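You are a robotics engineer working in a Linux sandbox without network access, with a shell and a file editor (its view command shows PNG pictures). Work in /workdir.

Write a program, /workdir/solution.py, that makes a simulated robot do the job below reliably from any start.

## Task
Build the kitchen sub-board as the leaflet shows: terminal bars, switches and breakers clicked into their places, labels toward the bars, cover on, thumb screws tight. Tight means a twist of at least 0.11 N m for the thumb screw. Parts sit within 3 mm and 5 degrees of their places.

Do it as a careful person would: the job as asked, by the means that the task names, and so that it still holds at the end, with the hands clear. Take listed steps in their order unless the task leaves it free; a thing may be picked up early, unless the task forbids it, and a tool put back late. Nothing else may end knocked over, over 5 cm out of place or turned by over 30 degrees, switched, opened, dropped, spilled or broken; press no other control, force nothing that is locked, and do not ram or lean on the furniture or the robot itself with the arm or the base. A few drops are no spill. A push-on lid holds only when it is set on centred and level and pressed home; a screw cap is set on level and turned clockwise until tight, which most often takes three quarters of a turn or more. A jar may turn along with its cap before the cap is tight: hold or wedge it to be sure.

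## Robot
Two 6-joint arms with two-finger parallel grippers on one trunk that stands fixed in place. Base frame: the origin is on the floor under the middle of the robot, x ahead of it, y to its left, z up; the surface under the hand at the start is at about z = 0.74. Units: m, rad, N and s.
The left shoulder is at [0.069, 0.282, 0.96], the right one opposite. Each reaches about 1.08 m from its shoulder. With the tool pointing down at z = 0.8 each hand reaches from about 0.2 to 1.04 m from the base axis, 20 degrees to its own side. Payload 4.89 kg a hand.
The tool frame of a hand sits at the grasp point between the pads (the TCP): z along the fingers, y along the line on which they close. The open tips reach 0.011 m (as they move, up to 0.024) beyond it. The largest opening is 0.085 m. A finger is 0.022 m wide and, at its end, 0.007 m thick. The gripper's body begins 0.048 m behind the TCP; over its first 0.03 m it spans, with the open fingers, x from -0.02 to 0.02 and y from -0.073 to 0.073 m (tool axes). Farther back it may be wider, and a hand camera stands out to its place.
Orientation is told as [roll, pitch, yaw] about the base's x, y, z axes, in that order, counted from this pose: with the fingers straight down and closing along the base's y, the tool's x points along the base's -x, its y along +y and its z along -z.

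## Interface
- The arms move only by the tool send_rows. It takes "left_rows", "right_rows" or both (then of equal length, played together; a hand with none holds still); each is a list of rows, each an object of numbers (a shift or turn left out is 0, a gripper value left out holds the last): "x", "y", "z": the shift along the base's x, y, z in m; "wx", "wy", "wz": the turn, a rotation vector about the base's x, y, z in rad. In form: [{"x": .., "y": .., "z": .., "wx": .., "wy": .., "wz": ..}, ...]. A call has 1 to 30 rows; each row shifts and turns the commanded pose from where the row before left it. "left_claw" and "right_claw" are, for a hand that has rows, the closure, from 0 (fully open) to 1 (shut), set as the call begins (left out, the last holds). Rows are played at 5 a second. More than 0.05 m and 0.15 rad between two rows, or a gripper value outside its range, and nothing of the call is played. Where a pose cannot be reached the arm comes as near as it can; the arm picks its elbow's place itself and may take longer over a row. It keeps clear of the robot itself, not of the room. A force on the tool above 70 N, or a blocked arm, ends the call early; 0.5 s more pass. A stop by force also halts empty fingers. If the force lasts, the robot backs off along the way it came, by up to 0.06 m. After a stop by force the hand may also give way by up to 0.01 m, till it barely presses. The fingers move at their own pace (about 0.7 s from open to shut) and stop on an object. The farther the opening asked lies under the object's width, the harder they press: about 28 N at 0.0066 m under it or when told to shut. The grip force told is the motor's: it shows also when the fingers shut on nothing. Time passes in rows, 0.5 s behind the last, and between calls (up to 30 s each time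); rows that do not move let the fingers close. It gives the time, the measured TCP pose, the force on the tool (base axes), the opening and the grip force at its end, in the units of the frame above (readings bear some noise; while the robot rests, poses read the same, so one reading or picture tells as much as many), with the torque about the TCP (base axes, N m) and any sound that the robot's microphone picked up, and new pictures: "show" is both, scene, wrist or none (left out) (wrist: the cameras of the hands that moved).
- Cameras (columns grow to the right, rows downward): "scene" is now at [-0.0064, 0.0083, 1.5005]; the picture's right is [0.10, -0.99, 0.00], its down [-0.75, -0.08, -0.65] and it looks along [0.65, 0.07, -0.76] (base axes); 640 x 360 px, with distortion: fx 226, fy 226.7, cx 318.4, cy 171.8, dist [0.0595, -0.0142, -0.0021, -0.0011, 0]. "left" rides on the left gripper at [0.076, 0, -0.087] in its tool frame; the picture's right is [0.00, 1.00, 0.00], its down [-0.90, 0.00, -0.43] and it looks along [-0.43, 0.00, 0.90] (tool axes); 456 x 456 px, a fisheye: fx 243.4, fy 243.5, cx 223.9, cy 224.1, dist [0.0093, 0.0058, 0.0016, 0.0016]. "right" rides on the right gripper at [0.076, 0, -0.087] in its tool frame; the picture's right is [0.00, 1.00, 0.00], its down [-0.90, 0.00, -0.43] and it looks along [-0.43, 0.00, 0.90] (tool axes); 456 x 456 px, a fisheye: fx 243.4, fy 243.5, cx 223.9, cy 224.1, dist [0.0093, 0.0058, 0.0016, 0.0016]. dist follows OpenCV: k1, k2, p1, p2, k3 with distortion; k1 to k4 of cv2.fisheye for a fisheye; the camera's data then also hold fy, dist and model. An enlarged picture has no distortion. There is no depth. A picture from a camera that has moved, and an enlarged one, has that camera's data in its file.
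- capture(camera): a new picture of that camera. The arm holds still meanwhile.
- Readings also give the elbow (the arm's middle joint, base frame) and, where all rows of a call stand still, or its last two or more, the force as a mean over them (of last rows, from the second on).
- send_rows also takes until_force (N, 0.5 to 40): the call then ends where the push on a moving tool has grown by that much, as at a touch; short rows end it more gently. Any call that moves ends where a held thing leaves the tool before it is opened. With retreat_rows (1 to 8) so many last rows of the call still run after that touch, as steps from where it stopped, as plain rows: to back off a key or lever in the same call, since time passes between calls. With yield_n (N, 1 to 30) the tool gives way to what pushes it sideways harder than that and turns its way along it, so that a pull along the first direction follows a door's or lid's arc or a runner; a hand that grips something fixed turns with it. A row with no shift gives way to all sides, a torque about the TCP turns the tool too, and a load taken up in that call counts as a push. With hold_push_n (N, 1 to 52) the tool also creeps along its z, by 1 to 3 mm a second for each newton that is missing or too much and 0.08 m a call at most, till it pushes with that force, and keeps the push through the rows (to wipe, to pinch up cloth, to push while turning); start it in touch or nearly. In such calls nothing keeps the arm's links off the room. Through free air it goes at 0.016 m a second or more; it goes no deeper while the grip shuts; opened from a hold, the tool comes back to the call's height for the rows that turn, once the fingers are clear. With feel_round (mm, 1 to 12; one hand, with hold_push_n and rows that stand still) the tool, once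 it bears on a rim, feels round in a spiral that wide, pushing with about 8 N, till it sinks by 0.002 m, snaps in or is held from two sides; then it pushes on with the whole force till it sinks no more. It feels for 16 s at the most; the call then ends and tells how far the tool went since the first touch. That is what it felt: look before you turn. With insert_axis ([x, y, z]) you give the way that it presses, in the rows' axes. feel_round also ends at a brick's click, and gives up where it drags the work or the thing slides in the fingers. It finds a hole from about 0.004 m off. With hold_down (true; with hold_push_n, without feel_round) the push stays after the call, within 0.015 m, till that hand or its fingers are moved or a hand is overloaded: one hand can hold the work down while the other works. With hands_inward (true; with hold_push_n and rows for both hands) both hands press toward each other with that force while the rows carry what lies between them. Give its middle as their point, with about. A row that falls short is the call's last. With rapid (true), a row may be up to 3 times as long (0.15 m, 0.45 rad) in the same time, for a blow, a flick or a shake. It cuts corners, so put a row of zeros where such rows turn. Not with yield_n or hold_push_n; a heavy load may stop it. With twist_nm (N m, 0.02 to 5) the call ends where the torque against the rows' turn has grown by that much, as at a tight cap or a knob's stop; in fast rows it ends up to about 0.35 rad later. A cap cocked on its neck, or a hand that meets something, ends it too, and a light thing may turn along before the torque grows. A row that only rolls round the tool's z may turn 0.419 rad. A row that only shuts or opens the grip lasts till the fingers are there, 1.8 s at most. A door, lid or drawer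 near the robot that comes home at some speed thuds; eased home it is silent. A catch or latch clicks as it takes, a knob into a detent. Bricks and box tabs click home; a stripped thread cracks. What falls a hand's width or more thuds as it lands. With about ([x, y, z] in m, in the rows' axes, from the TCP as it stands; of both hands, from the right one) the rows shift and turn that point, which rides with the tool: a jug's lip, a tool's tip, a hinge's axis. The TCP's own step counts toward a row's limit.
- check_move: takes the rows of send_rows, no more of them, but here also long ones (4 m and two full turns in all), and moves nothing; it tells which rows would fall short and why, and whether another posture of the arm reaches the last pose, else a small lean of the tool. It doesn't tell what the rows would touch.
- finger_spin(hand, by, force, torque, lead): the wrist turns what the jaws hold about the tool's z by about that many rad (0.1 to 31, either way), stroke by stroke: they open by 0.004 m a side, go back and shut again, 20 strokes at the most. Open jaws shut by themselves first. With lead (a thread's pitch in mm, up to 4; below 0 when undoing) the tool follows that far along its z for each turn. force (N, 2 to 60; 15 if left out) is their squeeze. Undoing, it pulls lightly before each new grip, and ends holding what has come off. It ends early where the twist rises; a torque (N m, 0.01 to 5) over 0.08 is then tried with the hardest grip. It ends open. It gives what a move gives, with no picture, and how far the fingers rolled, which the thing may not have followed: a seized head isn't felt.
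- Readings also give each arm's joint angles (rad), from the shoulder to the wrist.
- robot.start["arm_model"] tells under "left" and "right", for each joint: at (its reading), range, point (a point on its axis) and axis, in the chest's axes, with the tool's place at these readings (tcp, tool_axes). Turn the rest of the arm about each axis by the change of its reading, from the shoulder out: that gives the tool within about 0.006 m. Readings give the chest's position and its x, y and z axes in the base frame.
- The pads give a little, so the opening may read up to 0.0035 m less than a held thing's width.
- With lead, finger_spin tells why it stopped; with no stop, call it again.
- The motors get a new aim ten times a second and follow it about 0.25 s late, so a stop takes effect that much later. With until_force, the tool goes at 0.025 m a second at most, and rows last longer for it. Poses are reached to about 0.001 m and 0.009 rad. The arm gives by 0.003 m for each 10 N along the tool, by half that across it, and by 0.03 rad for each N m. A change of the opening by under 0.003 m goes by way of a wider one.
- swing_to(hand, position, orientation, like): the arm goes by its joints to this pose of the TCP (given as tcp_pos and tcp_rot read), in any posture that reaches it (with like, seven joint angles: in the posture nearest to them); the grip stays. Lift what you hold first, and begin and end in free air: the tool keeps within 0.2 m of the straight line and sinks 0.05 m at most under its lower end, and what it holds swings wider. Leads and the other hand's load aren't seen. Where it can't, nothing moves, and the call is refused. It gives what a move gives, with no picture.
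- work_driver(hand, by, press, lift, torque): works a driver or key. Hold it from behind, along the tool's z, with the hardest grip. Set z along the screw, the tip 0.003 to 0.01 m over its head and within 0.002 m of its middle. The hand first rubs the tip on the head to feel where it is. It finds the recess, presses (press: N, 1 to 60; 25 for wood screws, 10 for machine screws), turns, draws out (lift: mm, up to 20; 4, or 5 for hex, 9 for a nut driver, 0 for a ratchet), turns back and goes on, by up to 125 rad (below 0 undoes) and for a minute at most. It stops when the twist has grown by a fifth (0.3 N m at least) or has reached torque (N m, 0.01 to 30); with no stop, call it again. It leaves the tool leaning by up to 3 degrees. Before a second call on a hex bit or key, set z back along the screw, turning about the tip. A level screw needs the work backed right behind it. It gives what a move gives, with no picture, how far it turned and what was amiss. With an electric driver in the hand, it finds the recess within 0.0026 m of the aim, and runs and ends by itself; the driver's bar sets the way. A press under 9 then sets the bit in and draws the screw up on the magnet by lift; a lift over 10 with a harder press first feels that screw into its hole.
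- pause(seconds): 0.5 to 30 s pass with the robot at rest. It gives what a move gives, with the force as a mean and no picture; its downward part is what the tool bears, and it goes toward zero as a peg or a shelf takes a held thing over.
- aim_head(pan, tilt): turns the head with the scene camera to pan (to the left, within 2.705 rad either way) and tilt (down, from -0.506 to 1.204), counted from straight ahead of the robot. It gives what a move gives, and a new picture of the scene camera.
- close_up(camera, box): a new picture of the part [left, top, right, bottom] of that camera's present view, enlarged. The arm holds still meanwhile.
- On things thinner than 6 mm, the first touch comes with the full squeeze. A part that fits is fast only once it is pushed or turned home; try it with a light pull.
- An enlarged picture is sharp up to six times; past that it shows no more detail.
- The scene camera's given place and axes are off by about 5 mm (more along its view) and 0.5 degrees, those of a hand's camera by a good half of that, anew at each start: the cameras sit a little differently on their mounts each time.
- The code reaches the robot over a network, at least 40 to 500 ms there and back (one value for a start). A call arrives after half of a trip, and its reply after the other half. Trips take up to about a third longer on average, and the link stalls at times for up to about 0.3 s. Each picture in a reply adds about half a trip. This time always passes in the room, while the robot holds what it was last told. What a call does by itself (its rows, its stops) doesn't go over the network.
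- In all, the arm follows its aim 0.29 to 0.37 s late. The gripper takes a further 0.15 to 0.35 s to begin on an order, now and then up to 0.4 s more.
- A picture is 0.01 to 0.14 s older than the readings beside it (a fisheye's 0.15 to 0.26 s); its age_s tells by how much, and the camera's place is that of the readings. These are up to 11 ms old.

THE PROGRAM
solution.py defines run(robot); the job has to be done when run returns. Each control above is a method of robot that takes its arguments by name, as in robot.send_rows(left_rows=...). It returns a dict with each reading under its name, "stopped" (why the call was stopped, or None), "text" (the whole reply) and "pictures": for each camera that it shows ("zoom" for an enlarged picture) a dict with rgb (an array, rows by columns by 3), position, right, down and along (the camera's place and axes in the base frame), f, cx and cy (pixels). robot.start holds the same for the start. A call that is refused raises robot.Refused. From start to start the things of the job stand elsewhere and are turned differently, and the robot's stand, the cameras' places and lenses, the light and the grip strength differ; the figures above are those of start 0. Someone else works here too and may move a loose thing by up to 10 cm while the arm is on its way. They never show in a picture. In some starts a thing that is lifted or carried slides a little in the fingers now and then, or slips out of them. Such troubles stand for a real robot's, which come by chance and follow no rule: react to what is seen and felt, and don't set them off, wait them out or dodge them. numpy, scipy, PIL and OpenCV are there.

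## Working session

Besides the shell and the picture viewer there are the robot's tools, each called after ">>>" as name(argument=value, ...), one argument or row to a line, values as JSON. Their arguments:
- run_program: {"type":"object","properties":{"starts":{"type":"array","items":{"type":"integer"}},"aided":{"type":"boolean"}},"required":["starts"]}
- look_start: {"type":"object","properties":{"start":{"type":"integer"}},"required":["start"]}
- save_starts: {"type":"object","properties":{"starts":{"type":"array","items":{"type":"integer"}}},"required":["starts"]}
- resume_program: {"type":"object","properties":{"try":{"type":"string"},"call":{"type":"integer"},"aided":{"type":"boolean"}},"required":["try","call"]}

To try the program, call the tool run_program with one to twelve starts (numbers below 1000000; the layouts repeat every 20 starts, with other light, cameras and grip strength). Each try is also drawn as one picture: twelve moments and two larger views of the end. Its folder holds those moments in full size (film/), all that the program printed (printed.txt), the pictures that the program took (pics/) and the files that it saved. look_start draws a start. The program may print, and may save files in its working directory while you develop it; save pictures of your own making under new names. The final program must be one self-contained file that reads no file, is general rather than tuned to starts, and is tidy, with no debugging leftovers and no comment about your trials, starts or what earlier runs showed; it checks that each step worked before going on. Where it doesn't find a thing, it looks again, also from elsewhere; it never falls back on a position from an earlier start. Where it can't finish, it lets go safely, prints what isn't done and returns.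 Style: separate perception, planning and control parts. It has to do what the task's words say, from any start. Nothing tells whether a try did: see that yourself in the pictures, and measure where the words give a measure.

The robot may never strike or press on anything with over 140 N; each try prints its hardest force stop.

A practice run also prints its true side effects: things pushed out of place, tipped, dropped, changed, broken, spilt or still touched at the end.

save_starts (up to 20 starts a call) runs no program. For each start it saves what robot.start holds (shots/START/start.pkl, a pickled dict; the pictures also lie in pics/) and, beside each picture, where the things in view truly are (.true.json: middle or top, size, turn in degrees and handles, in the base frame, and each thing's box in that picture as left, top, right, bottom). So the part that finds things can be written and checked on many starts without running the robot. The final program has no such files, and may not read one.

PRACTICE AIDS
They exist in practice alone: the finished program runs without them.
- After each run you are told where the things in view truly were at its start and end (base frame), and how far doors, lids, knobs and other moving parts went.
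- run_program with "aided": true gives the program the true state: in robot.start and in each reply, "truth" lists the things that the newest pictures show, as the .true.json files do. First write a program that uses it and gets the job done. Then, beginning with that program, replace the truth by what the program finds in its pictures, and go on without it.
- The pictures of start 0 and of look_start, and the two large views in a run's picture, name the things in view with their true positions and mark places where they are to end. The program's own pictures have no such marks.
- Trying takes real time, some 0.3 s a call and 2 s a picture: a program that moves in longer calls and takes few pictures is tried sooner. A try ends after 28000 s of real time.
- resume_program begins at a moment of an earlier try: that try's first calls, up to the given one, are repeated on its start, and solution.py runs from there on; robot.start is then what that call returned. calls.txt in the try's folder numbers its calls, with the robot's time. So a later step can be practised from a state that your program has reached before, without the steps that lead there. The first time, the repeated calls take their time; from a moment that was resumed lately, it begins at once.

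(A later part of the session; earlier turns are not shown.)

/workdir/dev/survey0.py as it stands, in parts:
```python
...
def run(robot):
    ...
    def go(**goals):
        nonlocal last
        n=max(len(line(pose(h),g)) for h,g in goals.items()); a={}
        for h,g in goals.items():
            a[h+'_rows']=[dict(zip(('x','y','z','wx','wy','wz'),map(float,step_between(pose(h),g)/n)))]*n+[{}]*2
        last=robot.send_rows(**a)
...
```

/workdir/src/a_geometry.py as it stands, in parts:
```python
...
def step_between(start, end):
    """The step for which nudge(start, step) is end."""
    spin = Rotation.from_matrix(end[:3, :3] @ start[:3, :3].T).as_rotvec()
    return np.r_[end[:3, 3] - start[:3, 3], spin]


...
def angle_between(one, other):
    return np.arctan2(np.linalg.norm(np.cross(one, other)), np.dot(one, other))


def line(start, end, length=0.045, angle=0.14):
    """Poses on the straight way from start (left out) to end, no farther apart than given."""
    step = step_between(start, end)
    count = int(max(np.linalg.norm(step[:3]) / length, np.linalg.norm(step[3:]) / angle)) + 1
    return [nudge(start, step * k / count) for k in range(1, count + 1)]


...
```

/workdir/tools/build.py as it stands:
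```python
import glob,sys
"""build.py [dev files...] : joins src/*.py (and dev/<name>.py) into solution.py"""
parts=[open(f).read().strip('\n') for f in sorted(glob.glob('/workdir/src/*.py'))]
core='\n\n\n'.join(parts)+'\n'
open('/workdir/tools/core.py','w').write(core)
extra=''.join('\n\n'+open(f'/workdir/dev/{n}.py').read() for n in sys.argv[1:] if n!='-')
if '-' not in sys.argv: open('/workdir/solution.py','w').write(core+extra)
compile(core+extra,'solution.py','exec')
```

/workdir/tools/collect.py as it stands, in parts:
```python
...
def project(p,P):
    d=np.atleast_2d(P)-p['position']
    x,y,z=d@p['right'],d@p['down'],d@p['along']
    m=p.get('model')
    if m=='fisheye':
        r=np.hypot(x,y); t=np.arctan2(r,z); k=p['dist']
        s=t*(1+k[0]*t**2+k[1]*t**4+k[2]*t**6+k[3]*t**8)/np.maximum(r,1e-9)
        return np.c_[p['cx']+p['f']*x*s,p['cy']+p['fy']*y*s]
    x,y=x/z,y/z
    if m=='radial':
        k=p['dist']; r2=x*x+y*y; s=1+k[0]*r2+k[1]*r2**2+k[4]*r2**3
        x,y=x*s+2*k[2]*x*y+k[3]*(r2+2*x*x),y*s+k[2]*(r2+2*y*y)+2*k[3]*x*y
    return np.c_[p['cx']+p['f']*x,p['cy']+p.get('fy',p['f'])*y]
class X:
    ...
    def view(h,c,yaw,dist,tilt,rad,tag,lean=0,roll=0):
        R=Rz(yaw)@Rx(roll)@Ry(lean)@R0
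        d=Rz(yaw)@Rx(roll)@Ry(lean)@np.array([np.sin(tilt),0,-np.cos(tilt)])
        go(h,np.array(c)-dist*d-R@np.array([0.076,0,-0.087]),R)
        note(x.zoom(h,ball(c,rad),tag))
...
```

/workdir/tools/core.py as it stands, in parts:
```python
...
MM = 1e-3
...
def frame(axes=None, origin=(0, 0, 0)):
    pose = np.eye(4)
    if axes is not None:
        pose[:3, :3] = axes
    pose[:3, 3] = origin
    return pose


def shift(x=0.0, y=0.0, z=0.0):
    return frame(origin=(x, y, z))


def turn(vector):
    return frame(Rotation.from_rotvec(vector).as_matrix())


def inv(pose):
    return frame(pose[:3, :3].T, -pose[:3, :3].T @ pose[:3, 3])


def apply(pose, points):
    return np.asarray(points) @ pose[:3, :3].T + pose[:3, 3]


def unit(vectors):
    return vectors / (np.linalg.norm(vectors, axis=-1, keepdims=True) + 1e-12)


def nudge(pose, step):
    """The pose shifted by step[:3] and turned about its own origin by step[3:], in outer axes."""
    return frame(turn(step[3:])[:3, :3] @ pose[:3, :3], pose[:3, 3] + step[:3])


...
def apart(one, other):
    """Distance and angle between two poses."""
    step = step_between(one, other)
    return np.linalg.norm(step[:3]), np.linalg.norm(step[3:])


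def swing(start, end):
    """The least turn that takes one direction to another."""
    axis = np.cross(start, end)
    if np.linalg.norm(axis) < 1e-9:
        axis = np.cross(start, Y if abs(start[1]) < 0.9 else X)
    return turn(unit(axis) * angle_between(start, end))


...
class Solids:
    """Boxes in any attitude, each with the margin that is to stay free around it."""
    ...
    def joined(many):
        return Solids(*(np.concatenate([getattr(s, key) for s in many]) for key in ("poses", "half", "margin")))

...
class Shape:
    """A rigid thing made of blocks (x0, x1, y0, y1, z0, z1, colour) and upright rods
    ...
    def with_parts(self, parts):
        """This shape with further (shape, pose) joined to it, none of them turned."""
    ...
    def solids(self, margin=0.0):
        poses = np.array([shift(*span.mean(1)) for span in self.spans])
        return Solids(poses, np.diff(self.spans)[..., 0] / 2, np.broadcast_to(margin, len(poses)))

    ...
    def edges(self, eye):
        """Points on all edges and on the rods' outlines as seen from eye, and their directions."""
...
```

View /workdir/view/a.png

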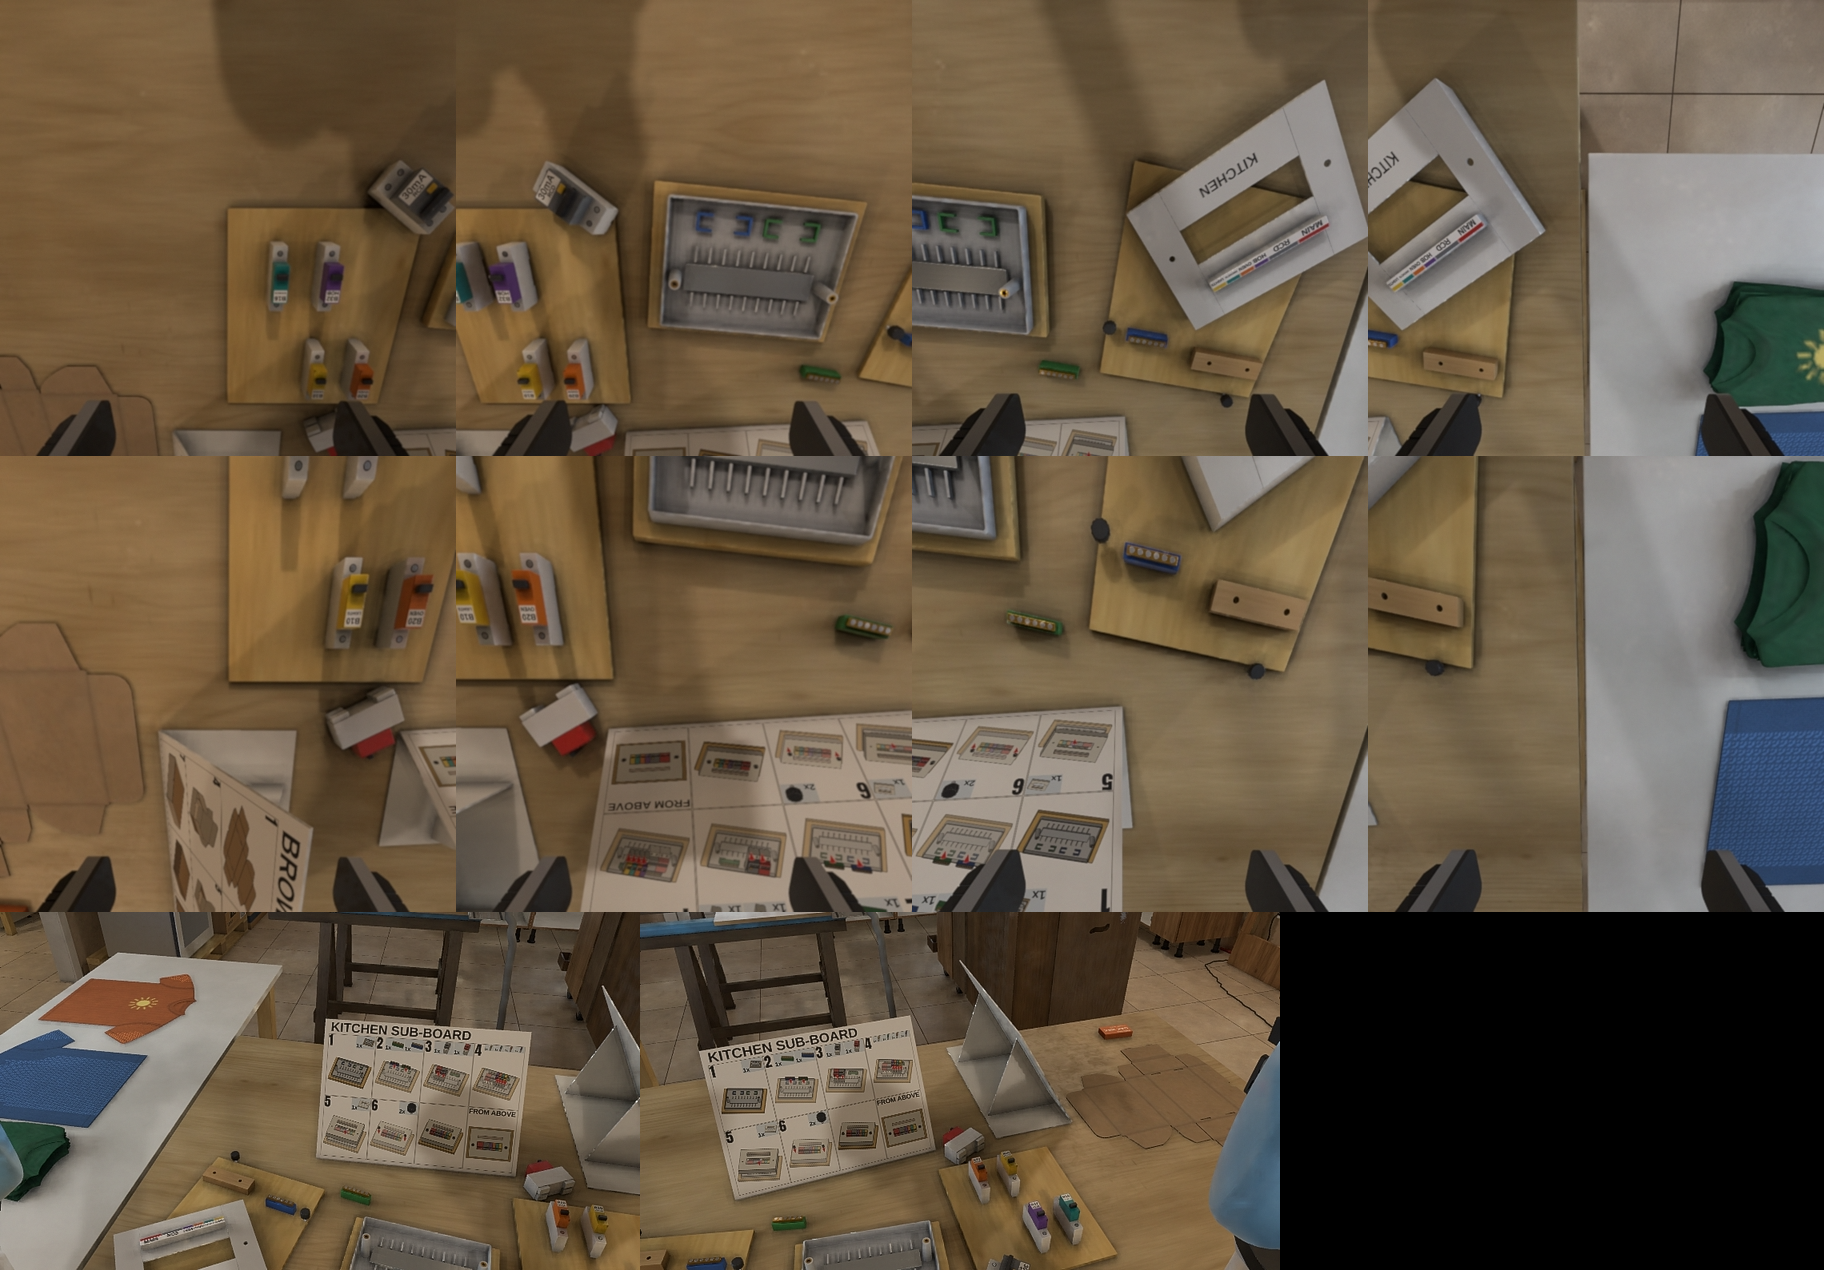

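```bash
cd /workdir; cat > src/b_models.py <<'E'
# ======================================================================================
# Models of the things and of the hand (millimetres, z up from a thing's underside)
# ======================================================================================

RAIL_Y, BARS_Y, POST_X = -14, 55, 96
FLOOR_Z, POST_Z = 24, 71
COVER_Z, COVER_TOP = 35, 39
SHANK = 14


@dataclass(eq=False)
class Thing:
    """Something on the table. Its pose is None while it is not known."""
    name: str
    shape: Shape
    colour: str                 # by which it is looked for
    ups: tuple = (Z,)           # own directions that point up in its usual resting poses
    symmetry: int = 1           # turns about z in which it looks the same
    margin: float = 0.0         # room to be kept around it
    pose: np.ndarray = None


@dataclass(eq=False)
class Part(Thing):
    """A thing that is to be fitted to the back box."""
    seat: np.ndarray = None     # its place in the box's frame
    lead_in: tuple = (0, 0, 0)  # from the seat to where the last push begins
    push: float = 0.0           # the force that takes it home
    clicks: bool = False
    lean: float = 0.55          # how far the hand may lean while fitting it
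    pinches: tuple = ()         # (axis, block, cost): blocks that the pads may pinch along an axis


def mirrored(blocks, axis):
    """The blocks and their mirror images across the plane x = 0 or y = 0."""
    signs = [-1 if k // 2 == axis else 1 for k in range(6)]
    return [*blocks, *((*np.multiply(b[:6], signs), b[6]) for b in blocks)]


def walls(x, y, thickness, z0, z1, colour):
    """Four walls, standing inside the rectangle with these half sides."""
    return (mirrored([(x - thickness, x, -y, y, z0, z1, colour)], 0)
            + mirrored([(thickness - x, x - thickness, y - thickness, y, z0, z1, colour)], 1))


def back_box():
    blocks = [(-130, 130, -95, 95, 0, 18, "board"), (-110, 110, -80, 80, 18, FLOOR_Z, "grey"),
              (-84, 84, RAIL_Y - 17.5, RAIL_Y + 17.5, FLOOR_Z, 30.4, "steel"),
              *walls(112, 82, 2.7, 18, 42, "grey")]
    for x, side in itertools.product(range(-72, 73, 18), (-1, 1)):
        blocks.append((x - 1.4, x + 1.4, RAIL_Y + 20 * side, RAIL_Y + 40 * side, FLOOR_Z, 30, "grey"))
    for x, colour in ((-42, "blue"), (42, "green")):
        for end in (-1, 1):
            blocks.append((x + 30.6 * end, x + 33.5 * end, BARS_Y - 10.5, BARS_Y + 10.5, FLOOR_Z, 31, colour))
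            blocks += [(x + 14 * end, x + 30.6 * end, BARS_Y + 7.6 * side, BARS_Y + 10.5 * side, FLOOR_Z, 31, colour)
                       for side in (-1, 1)]
    rods = [(x, RAIL_Y, radius, bottom, POST_Z + lift, colour) for x in (-POST_X, POST_X)
            for radius, bottom, lift, colour in ((7, FLOOR_Z, 0, "grey"), (4.5, 70, 0.05, "brass"),
                                                 (2.6, 70, 0.1, "dark"))]
    return Thing("back box", Shape(blocks, rods, spacing=3), "grey")


def switch(name, colour, x, half):
    """A main switch or trip switch (two ways wide) or a breaker (one way wide)."""
    poles = (-9, 9) if half > 9 else (0,)
    body = (-half, half, -41, 41, 8, 45, "white")
    nose = (-half, half, -22.4, 22.4, 45, 69, colour)
    label = half - (1.8 if half > 9 else 0.8)
    blocks = [body, nose, (2.1 - half, half - 2.1, -13.8, -7, 69, 76, "dark"),
              (-label, label, 6.3, 21.2, 68, 69.1, "label"),
              *mirrored([(pole - 6.2, pole + 6.2, 18.3, 40, 0, 8, "white") for pole in poles], 1)]
    if colour == "slate":
        blocks.append((4, 13, -2, 4, 69, 71, "yellow"))
    rods = [(pole, y, 3.5, 44, 45.1, "steel") for pole in poles for y in (-32, 32)]
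    return Part(name, Shape(blocks, rods), colour, ups=(Z, X, -X), seat=shift(x * MM, RAIL_Y * MM, FLOOR_Z * MM),
                lead_in=(2.5 * MM, 0, 10 * MM), push=20, clicks=True,
                pinches=((1, nose, 0), (0, (*body[:5], nose[5]), 1)))


def terminal_bar(colour, x):
    body = (-30, 30, -7, 7, 0, 18.2, colour)
    shape = Shape([body, (-27, 27, -3.9, 3.9, 18.2, 24.2, "brass")],
                  [(8.62 * (k - 2.5), 0, 2.75, 24.2, 25.6, "steel") for k in range(6)], spacing=1.5)
    return Part(f"{colour} terminal bar", shape, colour, ups=(Z, Y), symmetry=2,
                seat=shift(x * MM, BARS_Y * MM, FLOOR_Z * MM), lead_in=(0, 0, 11 * MM), push=10, clicks=True,
                pinches=((1, body, 0), (0, body, 0.6)))


def cover():
    strip = (-72, 72, 31.2, 44.2, COVER_TOP, 55, "label")
    plate = (COVER_TOP - 3, COVER_TOP, "white")
    blocks = [strip, (-73, 73, -86, -37.5, *plate), (-73, 73, 9.5, 86, *plate),
              *mirrored([(73, 116, -86, 86, *plate)], 0), *walls(116, 86, 2.8, 0, plate[0], "white")]
    rods = [(x, RAIL_Y, 3.4, plate[0], COVER_TOP + 0.1, "dark") for x in (-POST_X, POST_X)]
    return Part("cover", Shape(blocks, rods, spacing=3), "white", seat=shift(z=COVER_Z * MM),
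                lead_in=(0, 0, 32 * MM), push=8, lean=0.3, pinches=((1, strip, 0),))


def thumb_screw(name, x):
    shape = Shape(rods=[(0, 0, 2.5, 0, SHANK, "steel"), (0, 0, 9.3, SHANK, 27, "dark"), (0, 0, 8.3, 27, 28, "dark")],
                  spacing=1.0)
    return Part(name, shape, "dark", ups=(Z, X, -Z), symmetry=12, seat=shift(x * MM, RAIL_Y * MM, (POST_Z - 6) * MM),
                lead_in=(0, 0, 13 * MM), push=4, lean=1.0, pinches=((1, (-6, 6, -9.5, 9.5, SHANK, 28), 0),))


def parts_board(name, with_block):
    blocks = [(-125, 125, -150, 150, 0, 9, "board")]
    if with_block:
        blocks.append((-110, -20, 85, 115, 9, 27, "block"))
    return Thing(name, Shape(blocks, spacing=5), "board", symmetry=1 if with_block else 2, margin=1 * MM)


def leaflet_stand(name):
    """A leaning sheet, in steps, on a base plate with two gussets behind it."""
    blocks = [(-210, 210, -96.5, 96.5, 0, 3, "paper")]
    for step in range(15):
        z0, z1 = 265 * step / 15, 265 * (step + 1) / 15
        blocks.append((-210, 210, 0.51 * z0 - 96.5, 0.51 * z1 - 96.5, z0, z1, "paper"))
    for z in range(0, 180, 30):
        blocks += mirrored([(125, 127, 0.51 * z - 90, 80 - 0.47 * z, z, z + 30, "paper")], 0)
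    return Thing(name, Shape(blocks, spacing=8), "paper", margin=5 * MM)


def leaflet_parts():
    """The parts in the order of the leaflet's steps."""
    return [terminal_bar("blue", -42), terminal_bar("green", 42),
            switch("main switch", "red", -54, 17.5), switch("trip switch", "slate", -18, 17.5),
            switch("hob breaker", "purple", 9, 8.5), switch("oven breaker", "orange", 27, 8.5),
            switch("socket breaker", "teal", 45, 8.5), switch("light breaker", "yellow", 63, 8.5),
            cover(), thumb_screw("first thumb screw", -POST_X), thumb_screw("second thumb screw", POST_X)]


WIDEST = 0.085
PAD_WIDTH, PAD_LENGTH = 0.022, 0.0375


def fingertip(opening):
    """How far the fingertips reach beyond the TCP."""
    return float(np.interp(opening, (0.02, 0.045, 0.06, WIDEST), (0.024, 0.022, 0.019, 0.011)))


@lru_cache(maxsize=None)
def _hand_shape(opening_mm):
    pad, tip = opening_mm / 2, fingertip(opening_mm * MM) / MM
    finger = [(-11, 11, pad, pad + 7, tip - 37.5, tip, "finger"),
              (-8, 8, pad + 7, pad + 13.5, tip - 40, tip - 5.5, "finger"),
              (-14, 14, pad, pad + 31, tip - 58, tip - 38, "link"),
              (-19.5, 19.5, min(pad, 20), max(pad + 31, 68), -92, tip - 58, "link")]
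    body = [(-20, 20, -40, 40, -100, -46, "body"), (-38, 38, -38, 38, -190, -94, "body"),
            (-55, -29, -17, 17, -135, -77, "body"), (63, 100, -17, 17, -114, -76, "body"),
            (38, 75, -12, 12, -128, -98, "body")]
    return Shape(mirrored(finger, 1) + body)


def hand_shape(opening):
    """The gripper with its camera, in the tool's frame."""
    return _hand_shape(round(opening / MM * 2) / 2)
E
cat > src/c_perception.py <<'E'
# ======================================================================================
# Perception
# ======================================================================================

# Each colour's usual tints, as mean and spread of the three values that tints() gives.
PALETTE = (
#PALETTE#
)
COLOURS = sorted({row[0] for row in PALETTE})
PIXEL_OFFSET = (-0.15, -0.47)   # of an enlarged picture's middle from the stated one
WORK_AREA = np.array([(0.26, -0.72), (1.24, 0.82)])


def tints(rgb, table):
    """Redness, yellowness and log brightness of colours, taken relative to the table's colour."""
    red, green, blue = np.moveaxis((rgb + 4) / (table + 4), -1, 0)
    total = red + green + blue
    return np.stack([(red - green) / total, (red + green - 2 * blue) / (2 * total), np.log(total / 3)], -1)


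def doubt(shifts, turns, axes=np.eye(3)):
    """A pose's uncertainty as a matrix, from its spreads in mm and rad along and about the axes."""
    return np.kron(np.eye(2), axes) * np.r_[np.broadcast_to(shifts, 3) * MM, np.broadcast_to(turns, 3)]


def moved(shape, pose, steps):
    """The pose after each step; steps turn the shape about its middle."""
    steps = np.reshape(steps, (-1, 6))
    poses = np.tile(np.eye(4), (len(steps), 1, 1))
    poses[:, :3, :3] = Rotation.from_rotvec(steps[:, 3:]).as_matrix() @ pose[:3, :3]
    poses[:, :3, 3] = apply(pose, shape.middle) + steps[:, :3] - poses[:, :3, :3] @ shape.middle
    return poses


def resting(shape, up, yaw, place):
    """The pose in which the shape stands with its direction up on top, its middle over the place."""
    pose = turn(Z * yaw) @ swing(up, Z)
    lowest = apply(pose, shape.corners)[:, 2].min()
    return shift(*(place - np.r_[apply(pose, shape.middle)[:2], lowest])) @ pose


@dataclass
class Camera:
    """What has been learnt of a camera: its true pose in its stated one, and the table's colour in it."""
    correction: np.ndarray = field(default_factory=frame)
    table: np.ndarray = None

    def balance(self, views, table_z):
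        x, y = np.mgrid[0.3:0.85:0.005, -0.6:0.5:0.005]
        points = np.c_[x.ravel(), y.ravel(), np.full(x.size, table_z)]
        samples = np.concatenate([sample(v.rgb, v.project(points)[v.holds(points)]) for v in views])
        self.table = np.median(samples, 0)
        for width in (0.05, 0.03, 0.02):
            self.table = np.median(samples[np.hypot(*tints(samples, self.table)[:, :2].T) < width], 0)


def sample(image, pixels):
    """The image's values at the pixels, interpolated."""
    rows = np.moveaxis(pixels[..., ::-1], -1, 0)
    return np.stack([ndimage.map_coordinates(layer, rows, order=1, mode="nearest")
                     for layer in np.moveaxis(image, 2, 0)], -1)


def stated_pose(picture):
    return frame(np.column_stack([picture[k] for k in ("right", "down", "along")]), picture["position"])


class View:
    """An enlarged picture. robot_parts are the (shape, pose) of the robot that may show in it."""

    def __init__(self, picture, camera, robot_parts=()):
        self.rgb = np.asarray(picture["rgb"], np.float32)
        self.camera, self.robot_parts = camera, list(robot_parts)
        self.stated, self.f = stated_pose(picture), picture["f"]
        self.centre = np.array([picture["cx"], picture["cy"]]) + PIXEL_OFFSET
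        self.size = np.array(self.rgb.shape[1::-1])

    @property
    def pose(self):
        return self.stated @ self.camera.correction

    def pixels(self, local):
        return self.centre + self.f * local[..., :2] / np.maximum(local[..., 2:], 1e-3)

    def project(self, points):
        return self.pixels(apply(inv(self.pose), points))

    def holds(self, points, border=3):
        pixels = self.project(points)
        return ((pixels > border) & (pixels < self.size - 1 - border)).all(-1)

    def distance(self, points):
        return np.linalg.norm(points - self.pose[:3, 3], axis=-1)

    def cast(self, shape, pose, pixels):
        """Shape.cast through the pixels, and the rays' start and directions in the shape's frame."""
        local = inv(pose) @ self.pose
        rays = unit(np.c_[(pixels - self.centre) / self.f, np.ones(len(pixels))]) @ local[:3, :3].T
        return (*shape.cast(local[:3, 3], rays), local[:3, 3], rays)

    @cached_property
    def likeness(self):
        """For each colour a half-size map, from 0 to 1, of how well it explains the picture."""
        values = tints(cv2.pyrDown(self.rgb), self.camera.table).astype(np.float32)
        maps = np.zeros((len(COLOURS), *values.shape[:2]), np.float32)
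        for colour, mean, spread in PALETTE:
            squares = (((values - np.float32(mean)) / np.float32(spread)) ** 2).sum(2)
            maps[COLOURS.index(colour)] += (1 + squares / 6) ** -4.5 / np.prod(spread)
        return (maps / maps.max(0)) ** 0.5

    def like(self, colours, pixels):
        """The likeness of the pixels to the colours (indices into COLOURS)."""
        column, row = np.moveaxis(np.clip(pixels / 2 + 0.5, 0, (self.size - 1) // 2).astype(int), -1, 0)
        return self.likeness[colours, row, column]

    @cached_property
    def slopes(self):
        """The colour gradients along columns and rows, in units of the picture's usual gradient."""
        smooth = cv2.GaussianBlur(self.rgb, (0, 0), 0.9)
        slopes = np.dstack([cv2.Sobel(smooth, cv2.CV_32F, *order) for order in ((1, 0), (0, 1))])
        return slopes / max(np.median(np.linalg.norm(slopes, axis=2)), 1e-3)


class Sight:
    """A view, with the depth of what is known to stand in it."""
    CELL = 4

    def __init__(self, view, things):
        self.view = view
        grid = np.dstack(np.meshgrid(*(np.arange(0, n + self.CELL, self.CELL) for n in view.size)))
        depth = np.full(grid.shape[:2], np.inf)
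        for shape, pose in view.robot_parts + [(thing.shape, thing.pose) for thing in things]:
            corners = view.project(apply(pose, shape.corners))
            inside = ((grid >= corners.min(0)) & (grid <= corners.max(0))).all(2)
            if inside.any():
                depth[inside] = np.minimum(depth[inside], view.cast(shape, pose, grid[inside])[0])
        self.depth = ndimage.minimum_filter(depth, 3)

    def depth_at(self, points):
        pixels = np.clip(self.view.project(points), 0, self.view.size - 1)
        column, row = np.moveaxis(np.round(pixels / self.CELL).astype(int), -1, 0)
        return self.depth[row, column]

    def shows(self, points):
        near = self.view.distance(points) * (1 - 2 * self.CELL / self.view.f) - 2 * MM
        return self.view.holds(points) & (self.depth_at(points) > near)


class Patches:
    """Points on what a sight shows of a shape, with their colours. Those of the rim around the
    shape count against it."""

    def __init__(self, sight, shape, pose, count):
        self.view = view = sight.view
        corners = view.project(apply(pose, shape.corners))
        low, high = np.clip([corners.min(0), corners.max(0)], -20, view.size + 20)
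        step = max(np.sqrt(np.prod(high - low) / count), 1.0)
        grid = np.dstack(np.meshgrid(*(np.arange(a - 1.5 * step, b + 2 * step, step) for a, b in zip(low, high))))
        depth, piece, _, eye, rays = view.cast(shape, pose, grid.reshape(-1, 2))
        gap, nearest = ndimage.distance_transform_edt((piece < 0).reshape(grid.shape[:2]), return_indices=True)
        nearest = np.ravel_multi_index(nearest.reshape(2, -1), gap.shape, mode="clip")
        keep = (gap.ravel() < 2.1) & (piece[nearest] >= 0)
        points = eye + rays[keep] * depth[nearest[keep], None]
        shown = sight.shows(apply(pose, points))
        names, colours = np.unique(shape.colours[piece[nearest[keep]]][shown], return_inverse=True)
        on_shape = (piece[keep] >= 0)[shown]
        areas = np.bincount(colours[on_shape], minlength=len(names)) + 4.0
        self.points = points[shown]
        self.colours = np.array([COLOURS.index(name) for name in names], int)[colours]
        self.weights = np.where(on_shape, 1, -0.6) / np.sqrt(areas[colours])

    def scores(self, poses):
        local = inv(self.view.pose) @ poses
        pixels = self.view.pixels(self.points @ local[:, :3, :3].transpose(0, 2, 1) + local[:, None, :3, 3])
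        return self.view.like(self.colours, pixels) @ self.weights


def colour_scorer(sights, shape, pose, count):
    """A function that tells for poses near this one how well the colours agree, 1 at best."""
    patches = [Patches(sight, shape, pose, count) for sight in sights]
    most = sum(p.weights[p.weights > 0].sum() for p in patches) + 1.0
    return lambda poses: sum(p.scores(poses) for p in patches) / most


def fit_colours(sights, shape, pose, spread):
    """The pose near this one at which the colours agree best."""
    random = np.random.default_rng(0)
    for _ in range(2):
        scorer = colour_scorer(sights, shape, pose, 600)
        mean, width = np.zeros(6), np.ones(6)
        for _ in range(5):
            draws = mean + width * random.normal(size=(100, 6))
            scores = scorer(moved(shape, pose, draws @ spread.T)) - 0.002 * (draws ** 2).sum(1)
            best = draws[np.argsort(scores)[-14:]]
            mean, width = best.mean(0), 0.35 * width + 0.75 * best.std(0)
        pose, spread = moved(shape, pose, spread @ mean)[0], spread * 0.5
    return pose


class Outline:
    """The edges that a sight shows of a shape, and the picture's edges that belong to them."""

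    def __init__(self, sight, shape, pose):
        self.view = view = sight.view
        points, along = shape.edges(apply(inv(pose), view.pose[:3, 3]))
        shown = sight.shows(apply(pose, points))
        self.points, self.along = points[shown], along[shown]
        pixels, normals, grain = self._drawn(pose)
        one, two = (view.cast(shape, pose, pixels + side * normals)[:3] for side in (-1, 1))
        distance, slack = view.distance(apply(pose, self.points)), 5 * grain + 0.3 * MM
        nearest = np.minimum(one[0], two[0])
        contrast = shape.colours[one[1]] != shape.colours[two[1]]
        crease = (one[2] != two[2]) | (np.maximum(one[0], two[0]) > nearest + 2 * slack)
        keep = (np.abs(nearest - distance) < slack) & (contrast | crease)
        self.points, self.along, self.plain = self.points[keep], self.along[keep], contrast[keep]

    def _drawn(self, pose):
        """The points' pixels, the edges' normals in the picture, and a pixel's size at each point."""
        local = inv(self.view.pose) @ pose
        points = apply(local, self.points)
        pixels = self.view.pixels(points)
        ahead = unit(self.view.pixels(apply(local, self.points + self.along * 1e-5)) - pixels)
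        return pixels, ahead[:, ::-1] * (1, -1), points[:, 2] / self.view.f

    def match(self, pose, reach):
        """Finds each point's edge along its normal, within reach mm or, at least, that many pixels."""
        pixels, self.normals, grain = self._drawn(pose)
        self.scale = np.maximum(MM / grain, 1.5)
        span = np.linspace(-1, 1, 21)
        offsets = span * (reach * self.scale + 1)[:, None]
        slopes = sample(self.view.slopes, pixels[:, None] + offsets[..., None] * self.normals[:, None])
        across = slopes[..., :3] * self.normals[:, None, :1] + slopes[..., 3:] * self.normals[:, None, 1:]
        strength = np.linalg.norm(across, axis=2)
        before, at, after = strength[:, :-2], strength[:, 1:-1], strength[:, 2:]
        merit = ((at > before) & (at >= after)) * np.sqrt(at) * np.exp(-1.5 * span[1:-1] ** 2)
        best = np.arange(len(pixels)), merit.argmax(1)
        peak = 0.5 * (after - before)[best] / np.maximum((2 * at - before - after)[best], 1e-6)
        offset = offsets[:, 1:-1][best] + np.clip(peak, -0.5, 0.5) * (offsets[:, 1] - offsets[:, 0])
        self.found = pixels + offset[:, None] * self.normals
        self.trust = np.clip((at[best] * (merit[best] > 0) - 1) / 2, 0, 1)

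    def misses(self, pose):
        """How far each point lies from its edge, in mm or, where pixels are coarse, in 1.5 pixels."""
        return ((self.view.project(apply(pose, self.points)) - self.found) * self.normals).sum(1) / self.scale

    def rates(self, pose, middle):
        """The change of the misses with a step of the shape about its middle, and with one of the camera."""
        points = apply(pose, self.points)
        local = apply(inv(self.view.pose), points)
        pull = np.c_[self.normals, -(self.normals * local[:, :2]).sum(1) / local[:, 2]]
        pull *= (self.view.f / local[:, 2] / self.scale)[:, None]
        outer = pull @ self.view.pose[:3, :3].T
        return np.c_[outer, np.cross(points - middle, outer), -pull, -np.cross(local, pull)]


@dataclass
class Fit:
    pose: np.ndarray
    edges: float        # the share of the plain edges that were found where the pose puts them
    colours: float
    points: int

    @property
    def merit(self):
        return (self.edges + self.colours) / 2 if self.points >= 20 else 0.0


def fit_edges(sights, shape, pose, spread, reach=2.0, camera=None):
    """Draws the shape's edges onto the pictures' edges, from a pose that is known to within spread.
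    If a camera is given, its correction is fitted too."""
    unknowns = 12 if camera else 6
    firmness = np.diag(np.r_[np.zeros(6), [(3 * MM) ** -2] * 3, [0.006 ** -2] * 3])[:unknowns, :unknowns]
    firmness[:6, :6] = np.linalg.inv(spread @ spread.T)
    total = np.zeros(unknowns)
    for stage, width in enumerate(np.geomspace(reach, 0.7, 5)):
        if stage % 2 == 0:
            outlines = [Outline(sight, shape, pose) for sight in sights]
        for outline in outlines:
            outline.match(pose, width)
        trust = np.concatenate([o.trust for o in outlines])
        for _ in range(3):
            misses = np.concatenate([o.misses(pose) for o in outlines])
            rates = np.concatenate([o.rates(pose, apply(pose, shape.middle)) for o in outlines])[:, :unknowns]
            weighted = rates.T * (trust / (1 + (misses / (0.3 * width)) ** 2) ** 2 / 0.6 ** 2)
            step = -np.linalg.solve(weighted @ rates + firmness, weighted @ misses + firmness @ total)
            total += step
            pose = moved(shape, pose, step[:6])[0]
            if camera:
                camera.correction = camera.correction @ nudge(frame(), step[6:])
    plain = np.concatenate([o.plain for o in outlines])
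    met = (trust * (np.abs(misses) < 0.5))[plain]
    return Fit(pose, met.sum() / max(len(met), 1), colour_scorer(sights, shape, pose, 600)(pose[None])[0], len(met))
E
cat > src/d_scene.py <<'E'
GOOD_FIT, FAIR_FIT = 0.6, 0.45
ODD_UPS = tuple(unit(np.array(up, float)) for up in itertools.product((-1, 0, 1), repeat=3)
                if 0 < np.abs(up).sum() < 3)


def colour_spots(sights, thing, table_z, unexplained, count):
    """The places where most of the thing's colour shows, best first."""
    cell = 5 * MM
    grid = np.dstack(np.meshgrid(*(np.arange(*span, cell) for span in WORK_AREA.T), indexing="ij"))
    size = 0.5 * thing.shape.radius / cell
    layers = []
    for height in np.array([0.2, 0.5, 0.9]) * thing.shape.corners[:, 2].max() + 5 * MM:
        points = np.dstack([grid, np.full(grid.shape[:2], table_z + height)])
        like, seen = np.zeros((2, *grid.shape[:2]))
        for sight in sights:
            shown = sight.shows(points)
            if unexplained:
                shown &= sight.depth_at(points) > sight.view.distance(points) + 0.08
            like += shown * sight.view.like(COLOURS.index(thing.colour), sight.view.project(points)) ** 2
            seen += shown
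        like /= seen + 0.5
        layers.append(ndimage.gaussian_filter(like, 0.6 * size) - ndimage.gaussian_filter(like, 2 * size))
    evidence = np.max(layers, 0)
    peaks = (evidence == ndimage.maximum_filter(evidence, int(2 * size) + 3)) & (evidence > 0.3 * evidence.max())
    return grid[peaks][np.argsort(-evidence[peaks])][:count]


def rough_poses(sights, thing, place, ups):
    """The resting poses around a place whose colours agree best, best first."""
    shape = thing.shape
    span = np.linspace(-0.45, 0.45, 11) * shape.radius
    steps = np.array([(x, y, 0, 0, 0, 0) for x in span for y in span])
    guesses = []
    for up in ups:
        turns = np.pi * 2 / (thing.symmetry if abs(up[2]) > 0.99 else 1)
        for yaw in np.arange(0, turns, np.pi / 15):
            pose = resting(shape, up, yaw, place)
            poses = moved(shape, pose, steps)
            scores = colour_scorer(sights, shape, pose, 200)(poses)
            guesses.append((scores.max(), poses[scores.argmax()]))
    chosen = []
    for _, pose in sorted(guesses, key=lambda guess: -guess[0]):
        if len(chosen) < 4 and all(apart(pose, other)[1] > 0.5 for other in chosen):
            chosen.append(pose)
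    return chosen


def refine(sights, shape, pose, spread):
    """Fits colours and then edges, from a pose that may be some way off."""
    pose = fit_colours(sights, shape, pose, spread)
    return fit_edges(sights, shape, pose, spread, reach=max(2.5, 0.03 * shape.radius / MM))


def free_doubt(thing):
    """How far a thing may lie from the nearest of the poses that a search tries."""
    size = thing.shape.radius / MM
    if not isinstance(thing, Part):
        return doubt((0.08 * size, 0.08 * size, 2), (0.004, 0.004, 0.08))
    tilt = min(0.15, 7 / size)
    return doubt((0.08 * size + 1, 0.08 * size + 1, 4), (tilt, tilt, 0.1))


class Scene:
    """What is known of the table top."""

    def __init__(self):
        self.table_z = 0.74
        self.box = back_box()
        self.parts = leaflet_parts()
        self.stands = [leaflet_stand("leaflet stand"), leaflet_stand("other stand")]
        self.boards = [parts_board("board with block", True), parts_board("plain board", False)]
        self.fitted = []

    @property
    def loose(self):
        return [part for part in self.parts if part not in self.fitted]

    def known(self, *but):
        things = [self.box, *self.stands, *self.boards, *self.loose]
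        return [thing for thing in things if thing.pose is not None and thing not in but]

    def join(self, part):
        """From now on the part counts as a piece of the box."""
        self.fitted.append(part)
        self.box.shape = self.box.shape.with_parts([(part.shape, part.seat)])

    def sights(self, views, thing):
        return [Sight(view, self.known(thing, *self.boards)) for view in views]

    def obstacles(self, *but):
        table = Solids(shift(0.8, 0, self.table_z - 0.05)[None], np.array([[0.6, 1.5, 0.05]]), np.zeros(1))
        return Solids.joined([table] + [t.shape.solids(t.margin).at(t.pose) for t in self.known(*but)])

    def has_room(self, thing, pose):
        """Whether the thing can be there without reaching into anything that is known."""
        others = [t.shape.solids().at(t.pose) for t in self.known(thing, *self.boards)]
        return not others or thing.shape.solids().at(pose).slack(Solids.joined(others)) > -9 * MM

    def search(self, thing, views, thorough=False):
        """Looks for the thing everywhere in the views and notes its pose, or None. A thorough search
        also tries odd attitudes and places on top of other things."""
        sights = self.sights(views, thing)
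        best = Fit(None, 0, 0, 0)
        odd = thorough and isinstance(thing, Part)
        for spot in colour_spots(sights, thing, self.table_z, not thorough, 4):
            above = np.r_[spot, self.table_z + thing.shape.middle[2]]
            near = sorted((s for s in sights if s.view.holds(above, 0)), key=lambda s: s.view.distance(above))
            for height in (0.005, 0.03) if odd else (0.005 * isinstance(thing, Part),):
                place = np.r_[spot, self.table_z + height]
                for pose in rough_poses(near[:4], thing, place, ODD_UPS if odd else thing.ups) if near else ():
                    fit = refine(near, thing.shape, pose, free_doubt(thing) * (2 if odd else 1))
                    if fit.merit > best.merit and self.has_room(thing, fit.pose):
                        best = fit
            if best.merit > GOOD_FIT:
                break
        thing.pose = best.pose if best.merit > FAIR_FIT else None
        return best
E
cat > /tmp/pal.py <<'E'
import sys; sys.path.insert(0,'/workdir/tools')
import pickle,numpy as np,cv2
src=open('/workdir/src/c_perception.py').read()
if '#PALETTE#' in src: open('/workdir/src/c_perception.py','w').write(src.replace('#PALETTE#','    ("table", (0, 0, 0), (1, 1, 1)),'))
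import subprocess; subprocess.run(['python','/workdir/tools/build.py','-'],check=True)
from core import *
log,truth,start=pickle.load(open('/workdir/runs/009_start107/log.pkl','rb'))
v=View(log[2]['pic'],Camera()); b=[t for t in truth if 'parts board' in t['name'] and t['size'][2]>0.02][0]; print(b)
B=frame(turn(Z*np.radians(b['yaw']))[:3,:3],[*b['centre'][:2],0.74])
def flat(u,w,z):
    r=v.pose[:3,:3]@np.r_[(np.array([u,w])-v.centre)/v.f,1]; p=v.pose[:3,3]+r*(z-v.pose[2,3])/r[2]; return np.round(apply(inv(B),p)*1000,1)
for u,w in((1214,580),(1305,596),(1298,628),(1208,612),(1236,599),(1280,608)): print(flat(u-912,w-456,0.767))
for u,w in((1090,629),(1285,669)): print(flat(u-912,w-456,0.749))
E
python /tmp/pal.py
```

```text
{'name': 'sub-board parts board', 'centre': [0.599, 0.311, 0.753], 'size': [0.25, 0.3, 0.027], 'yaw': -101.0, 'tilt': 0, 'foot_top_z': [0.74, 0.767]}
[-4.3 75.6 27. ]
[-108.7   70.8   27. ]
[-113.8  102.    27. ]
[ -6.5 106.2  27. ]
[-33.8  88.1  27. ]
[-85.6  87.   27. ]
[126.4 148.4   9. ]
[-123.9  146.2    9. ]
```

```bash
cd /workdir; sed -i 's/blocks.append((-110, -20, 85, 115, 9, 27, "block"))/blocks.append((-112, -6, 73, 104, 9, 27, "block"))/' src/b_models.py
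python - <<'E'
s=open('/workdir/src/b_models.py').read()
s=s.replace('''    pinches: tuple = ()         # (axis, block, cost): blocks that the pads may pinch along an axis
''','''    pinches: tuple = ()         # (axis, block, cost): blocks that the pads may pinch along an axis
    rests: tuple = (Z,)         # own directions that may point up when it is set down, best first
''').replace("pinches=((1, nose, 0), (0, (*body[:5], nose[5]), 1)))","pinches=((1, nose, 0), (0, (*body[:5], nose[5]), 1)), rests=(Z, X, -X))"
).replace("pinches=((1, body, 0), (0, body, 0.6)))","pinches=((1, body, 0), (0, body, 0.6)), rests=(Z, Y, -Y))"
).replace('''lead_in=(0, 0, 13 * MM), push=4, lean=1.0, pinches=((1, (-6, 6, -9.5, 9.5, SHANK, 28), 0),))''','''lead_in=(0, 0, 13 * MM), push=4, lean=1.0, pinches=((1, (-6, 6, -9.5, 9.5, SHANK, 28), 0),),
                rests=(X, -X))''')
open('/workdir/src/b_models.py','w').write(s)
E
cat > src/e_planning.py <<'E'
# ======================================================================================
# Planning
# ======================================================================================

DOWN = frame(np.diag([-1.0, 1.0, -1.0]))    # the tool's axes with the fingers straight down
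CRUISE = 0.125                              # over the table, for the lowest point that travels
MOST_LEAN = 1.0
RELEASE_GAP = 2.5 * MM
MARGINS = {"finger": 1 * MM, "link": 2 * MM, "body": 6 * MM}


class Setback(Exception):
    """A step went otherwise than planned; it may be tried again."""


def beam(start, end, half, beyond):
    """A box around a link's axis: its pose and its half sides."""
    pose = shift(*(start + end) / 2) @ swing(Z, unit(end - start))
    return pose, (half, half, np.linalg.norm(end - start) / 2 + beyond)


class Arm:
    """Where an arm can put its hand, elbow up, and where its links then are."""
    UPPER, FORE, INSET, WRIST, HAND = 0.425, 0.392, 0.134, 0.1, 0.242
    MOST_SPAN, MOST_ROLL = 0.811, 2.85

    def __init__(self, name):
        self.name, self.side = name, 1 if name == "left" else -1
        self.base = np.array([0.06, 0.42 * self.side, 0.96])

    def _wrist(self, place, pointing):
        """The wrist's centre, the normal of the arm's plane, and the direction of the link before the hand."""
        centre = place - self.HAND * pointing
        x, y, _ = centre - self.base
        heading = np.arctan2(y, x) + self.side * np.arcsin(min(1.0, self.INSET / np.hypot(x, y)))
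        across = np.array([-np.sin(heading), np.cos(heading), 0])
        return centre, across, unit(np.cross(pointing, across))

    def roll(self, pose):
        """The last joint's angle at this pose of the tool."""
        ahead = self._wrist(pose[:3, 3], pose[:3, 2])[2]
        return np.arctan2(-pose[:3, 0] @ np.cross(ahead, pose[:3, 2]), -pose[:3, 0] @ ahead)

    def pose_at(self, place, pointing, roll):
        ahead = self._wrist(place, pointing)[2]
        x = -np.cos(roll) * ahead - np.sin(roll) * np.cross(ahead, pointing)
        return frame(np.column_stack([x, np.cross(pointing, x), pointing]), place)

    def links(self, pose):
        """The wrist and forearm as solids, or None if the pose is out of reach."""
        centre, across, ahead = self._wrist(pose[:3, 3], pose[:3, 2])
        bend = centre - self.WRIST * ahead
        end = bend + self.side * self.INSET * across
        out = end - self.base
        span = np.linalg.norm(out)
        if not 0.22 < span < self.MOST_SPAN or abs(self.roll(pose)) > self.MOST_ROLL:
            return None
        along = (self.UPPER ** 2 - self.FORE ** 2 + span ** 2) / (2 * span)
        elbow = self.base + (along * out + np.sqrt(self.UPPER ** 2 - along ** 2) * np.cross(out, across)) / span
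        poses, half = zip(beam(centre + 0.05 * pose[:3, 2], centre, 0.04, 0.045), beam(centre, bend, 0.038, 0.045),
                          beam(bend, end, 0.038, 0.045), beam(end, elbow, 0.04, 0.04))
        return Solids(np.array(poses), np.array(half), np.full(4, 8 * MM))

    def sweep(self, start, end):
        """Close-set poses from start (left out) to end, on which the last joint turns steadily."""
        rolls = self.roll(start), self.roll(end)
        turning = abs(rolls[1] - rolls[0]) + angle_between(start[:3, 2], end[:3, 2])
        count = int(max(apart(start, end)[0] / 0.0149, turning / 0.06)) + 1
        return [self.pose_at((1 - t) * start[:3, 3] + t * end[:3, 3], unit((1 - t) * start[:3, 2] + t * end[:3, 2]),
                             (1 - t) * rolls[0] + t * rolls[1]) for t in np.arange(1, count + 1) / count]


@lru_cache(maxsize=None)
def hand_solids(opening):
    shape = hand_shape(opening)
    return shape.solids(np.array([MARGINS[kind] for kind in shape.colours[:-1]]))


@dataclass
class Rig:
    """An arm, its hand's opening, and the solids of what it holds in the tool's frame."""
    arm: Arm
    opening: float
    load: Solids = None

    @property
    def solids(self):
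        hand = hand_solids(round(self.opening, 4))
        return Solids.joined([hand, self.load]) if self.load else hand

    def slack(self, poses, obstacles):
        """The least spare room at these poses; -1 if one is out of reach."""
        links = [self.arm.links(pose) for pose in poses]
        if not all(links):
            return -1.0
        return Solids.joined([self.solids.at(poses), *links]).slack(obstacles)

    def lowest(self, pose):
        solids = self.solids.at(pose)
        return (solids.poses[:, 2, 3] - (np.abs(solids.poses[:, 2, :3]) * solids.half).sum(1)).min()


def perches(rig, pose, table_z):
    """Poses over this one at travelling height, drawn back towards the shoulder more and more."""
    rise = max(0.0, table_z + CRUISE - rig.lowest(pose))
    back = unit((rig.arm.base - pose[:3, 3]) * (1, 0.3, 0))
    return [shift(*(distance * back + rise * Z)) @ pose for distance in (0, 0.025, 0.05, 0.1, 0.17, 0.26)]


def perch(rig, pose, scene, obstacles):
    """The free pose at travelling height that is nearest to this one."""
    return max(perches(rig, pose, scene.table_z), key=lambda p: min(rig.slack([p], obstacles), 0))


def route(rig, start, goal, scene, obstacles):
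    """Waypoints to the goal: straight if it is near, else up, across and down."""
    allowed = min(0.0, max(rig.slack([start], obstacles), -0.02), max(rig.slack([goal], obstacles), -0.002)) - 0.5 * MM

    def free(*stops):
        return all(rig.slack(rig.arm.sweep(a, b), obstacles) >= allowed for a, b in zip(stops, stops[1:]))

    def ways_up(pose):
        ways = []
        for top in perches(rig, pose, scene.table_z):
            rise = top[2, 3] - pose[2, 3]
            ways += [stops for stops in ([pose, shift(z=share * rise) @ pose, top] for share in (1, 0.4, 0))
                     if free(*stops)][:1]
        return ways

    if np.hypot(*(goal - start)[:2, 3]) < 0.06 and apart(start, goal)[1] < 0.3 and free(start, goal):
        return [goal]
    pairs = itertools.product(enumerate(ways_up(start)), enumerate(ways_up(goal)))
    for (_, out), (_, into) in sorted(pairs, key=lambda pair: pair[0][0] + pair[1][0]):
        if free(out[-1], into[-1]):
            return out[1:] + into[::-1]
    raise Setback("there is no free way")


@dataclass(eq=False)
class Grasp:
    tool: np.ndarray    # the tool's pose in the part's frame
    width: float
    cost: float


def face_grasps(part, axis, block, extra_cost):
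    """Grasps that pinch a block of the part along an axis, from all around and at many depths."""
    span = np.reshape(block[:6], (3, 2)) * MM
    closing, width = np.eye(3)[axis], span[axis, 1] - span[axis, 0]
    stations = [[span[k].mean()] if k == axis else np.arange(span[k, 0] + MM / 2, span[k, 1], MM) for k in range(3)]
    face = np.array(list(itertools.product(*stations)))
    enough = min(0.25 * len(face), 100)
    for tilt in np.radians(np.arange(-180, 180, 15)):
        pointing = apply(turn(closing * tilt), -Z)
        sideways = np.cross(closing, pointing)
        for depth, offset in itertools.product(np.arange(-16, 15, 2) * MM, np.arange(-12, 13, 4) * MM):
            tip = span.mean(1) + depth * pointing + offset * sideways
            behind = (tip - face) @ pointing
            touched = face[(behind > 0) & (behind < PAD_LENGTH) & (np.abs((face - tip) @ sideways) < PAD_WIDTH / 2)]
            if len(touched) >= enough:
                lever = np.hypot(*(touched.mean(0) - span.mean(1))[:2])
                cost = extra_cost + 0.6 * np.log(400 / min(len(touched), 400)) + 40 * lever + 15 * abs(offset)
                for sign in (1, -1):
                    axes = np.column_stack([sign * sideways, sign * closing, pointing])
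                    yield Grasp(frame(axes, tip - fingertip(width) * pointing), width, cost)


@lru_cache(maxsize=None)
def grasps(part):
    return [grasp for pinch in part.pinches for grasp in face_grasps(part, *pinch)]


@lru_cache(maxsize=None)
def suits(part, grasp):
    """Whether nothing of the hand but its pads meets the part."""
    hand = hand_solids(round(grasp.width + 2.6 * MM, 4)).at(grasp.tool @ shift(z=1.2 * MM))
    return hand.slack(part.shape.solids()) > 0


def standoff(part, tool, opening):
    """How far the tool, at this pose in the part's frame, has to draw back to be clear of the part."""
    return fingertip(opening) - apply(inv(tool), part.shape.corners)[:, 2].min() + 12 * MM


def alike(part):
    """The turns after which the part looks the same."""
    return [turn(Z * 2 * np.pi * k / part.symmetry) for k in range(part.symmetry)]


def lean(tool):
    return np.arccos(np.clip(-tool[..., 2, 2], -1, 1))


def tightness(slack):
    return max(0.0, 1 - slack / (5 * MM)) ** 2


def pick_cost(arm, part, tool, width, obstacles):
    """The cost of picking with the tool at this pose, and the opening to come with; None if it cannot be done."""
    closed = Rig(arm, width).slack([tool @ shift(z=MM), shift(z=0.025) @ tool], obstacles)
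    if closed < 0:
        return None
    options = []
    for gap, cost in ((7 * MM, 0), (3.5 * MM, 0.5)):
        opening = min(width + 2 * gap, WIDEST)
        back = standoff(part, inv(part.pose) @ tool, opening)
        slack = Rig(arm, opening).slack([tool @ shift(z=-share * back) for share in (0, 0.5, 1)], obstacles)
        if slack >= 0:
            options.append((cost + tightness(min(slack, closed)) + 0.03 * arm.roll(tool) ** 2, opening))
        if slack > 2 * MM:
            break
    return min(options, default=None)


def put_cost(arm, tool, width, obstacles):
    """The cost of letting go with the tool at this pose; None if it cannot be done."""
    poses = [tool, tool @ shift(z=-0.03), shift(z=0.025) @ tool, shift(z=0.06) @ tool]
    slack = Rig(arm, width + 2 * RELEASE_GAP).slack(poses, obstacles)
    return tightness(slack) + 0.03 * arm.roll(tool) ** 2 if slack >= 0 else None


def best_put(arm, targets, tool, width, obstacles):
    """Of the part's target poses, the one that suits a hold (the tool in the part's frame), with its cost."""
    best = None
    for target in sorted(targets, key=lambda t: abs(arm.roll(t @ tool)))[:8]:
        cost = put_cost(arm, target @ tool, width, obstacles)
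        if cost is not None and (best is None or cost < best[0]):
            best = cost, target
            if cost < 0.3:
                break
    return best


def free_places(scene, part, near):
    """A few level places on the table or on a board with room for the part and the fingers."""
    radius = np.hypot(*part.shape.corners[:, :2].T).max() + 8 * MM
    obstacles = scene.obstacles(part)
    places = []
    for x, y in itertools.product(np.arange(0.38, 0.8, 0.02), scene.box.pose[1, 3] + np.arange(-0.44, 0.45, 0.02)):
        z, level = scene.table_z, True
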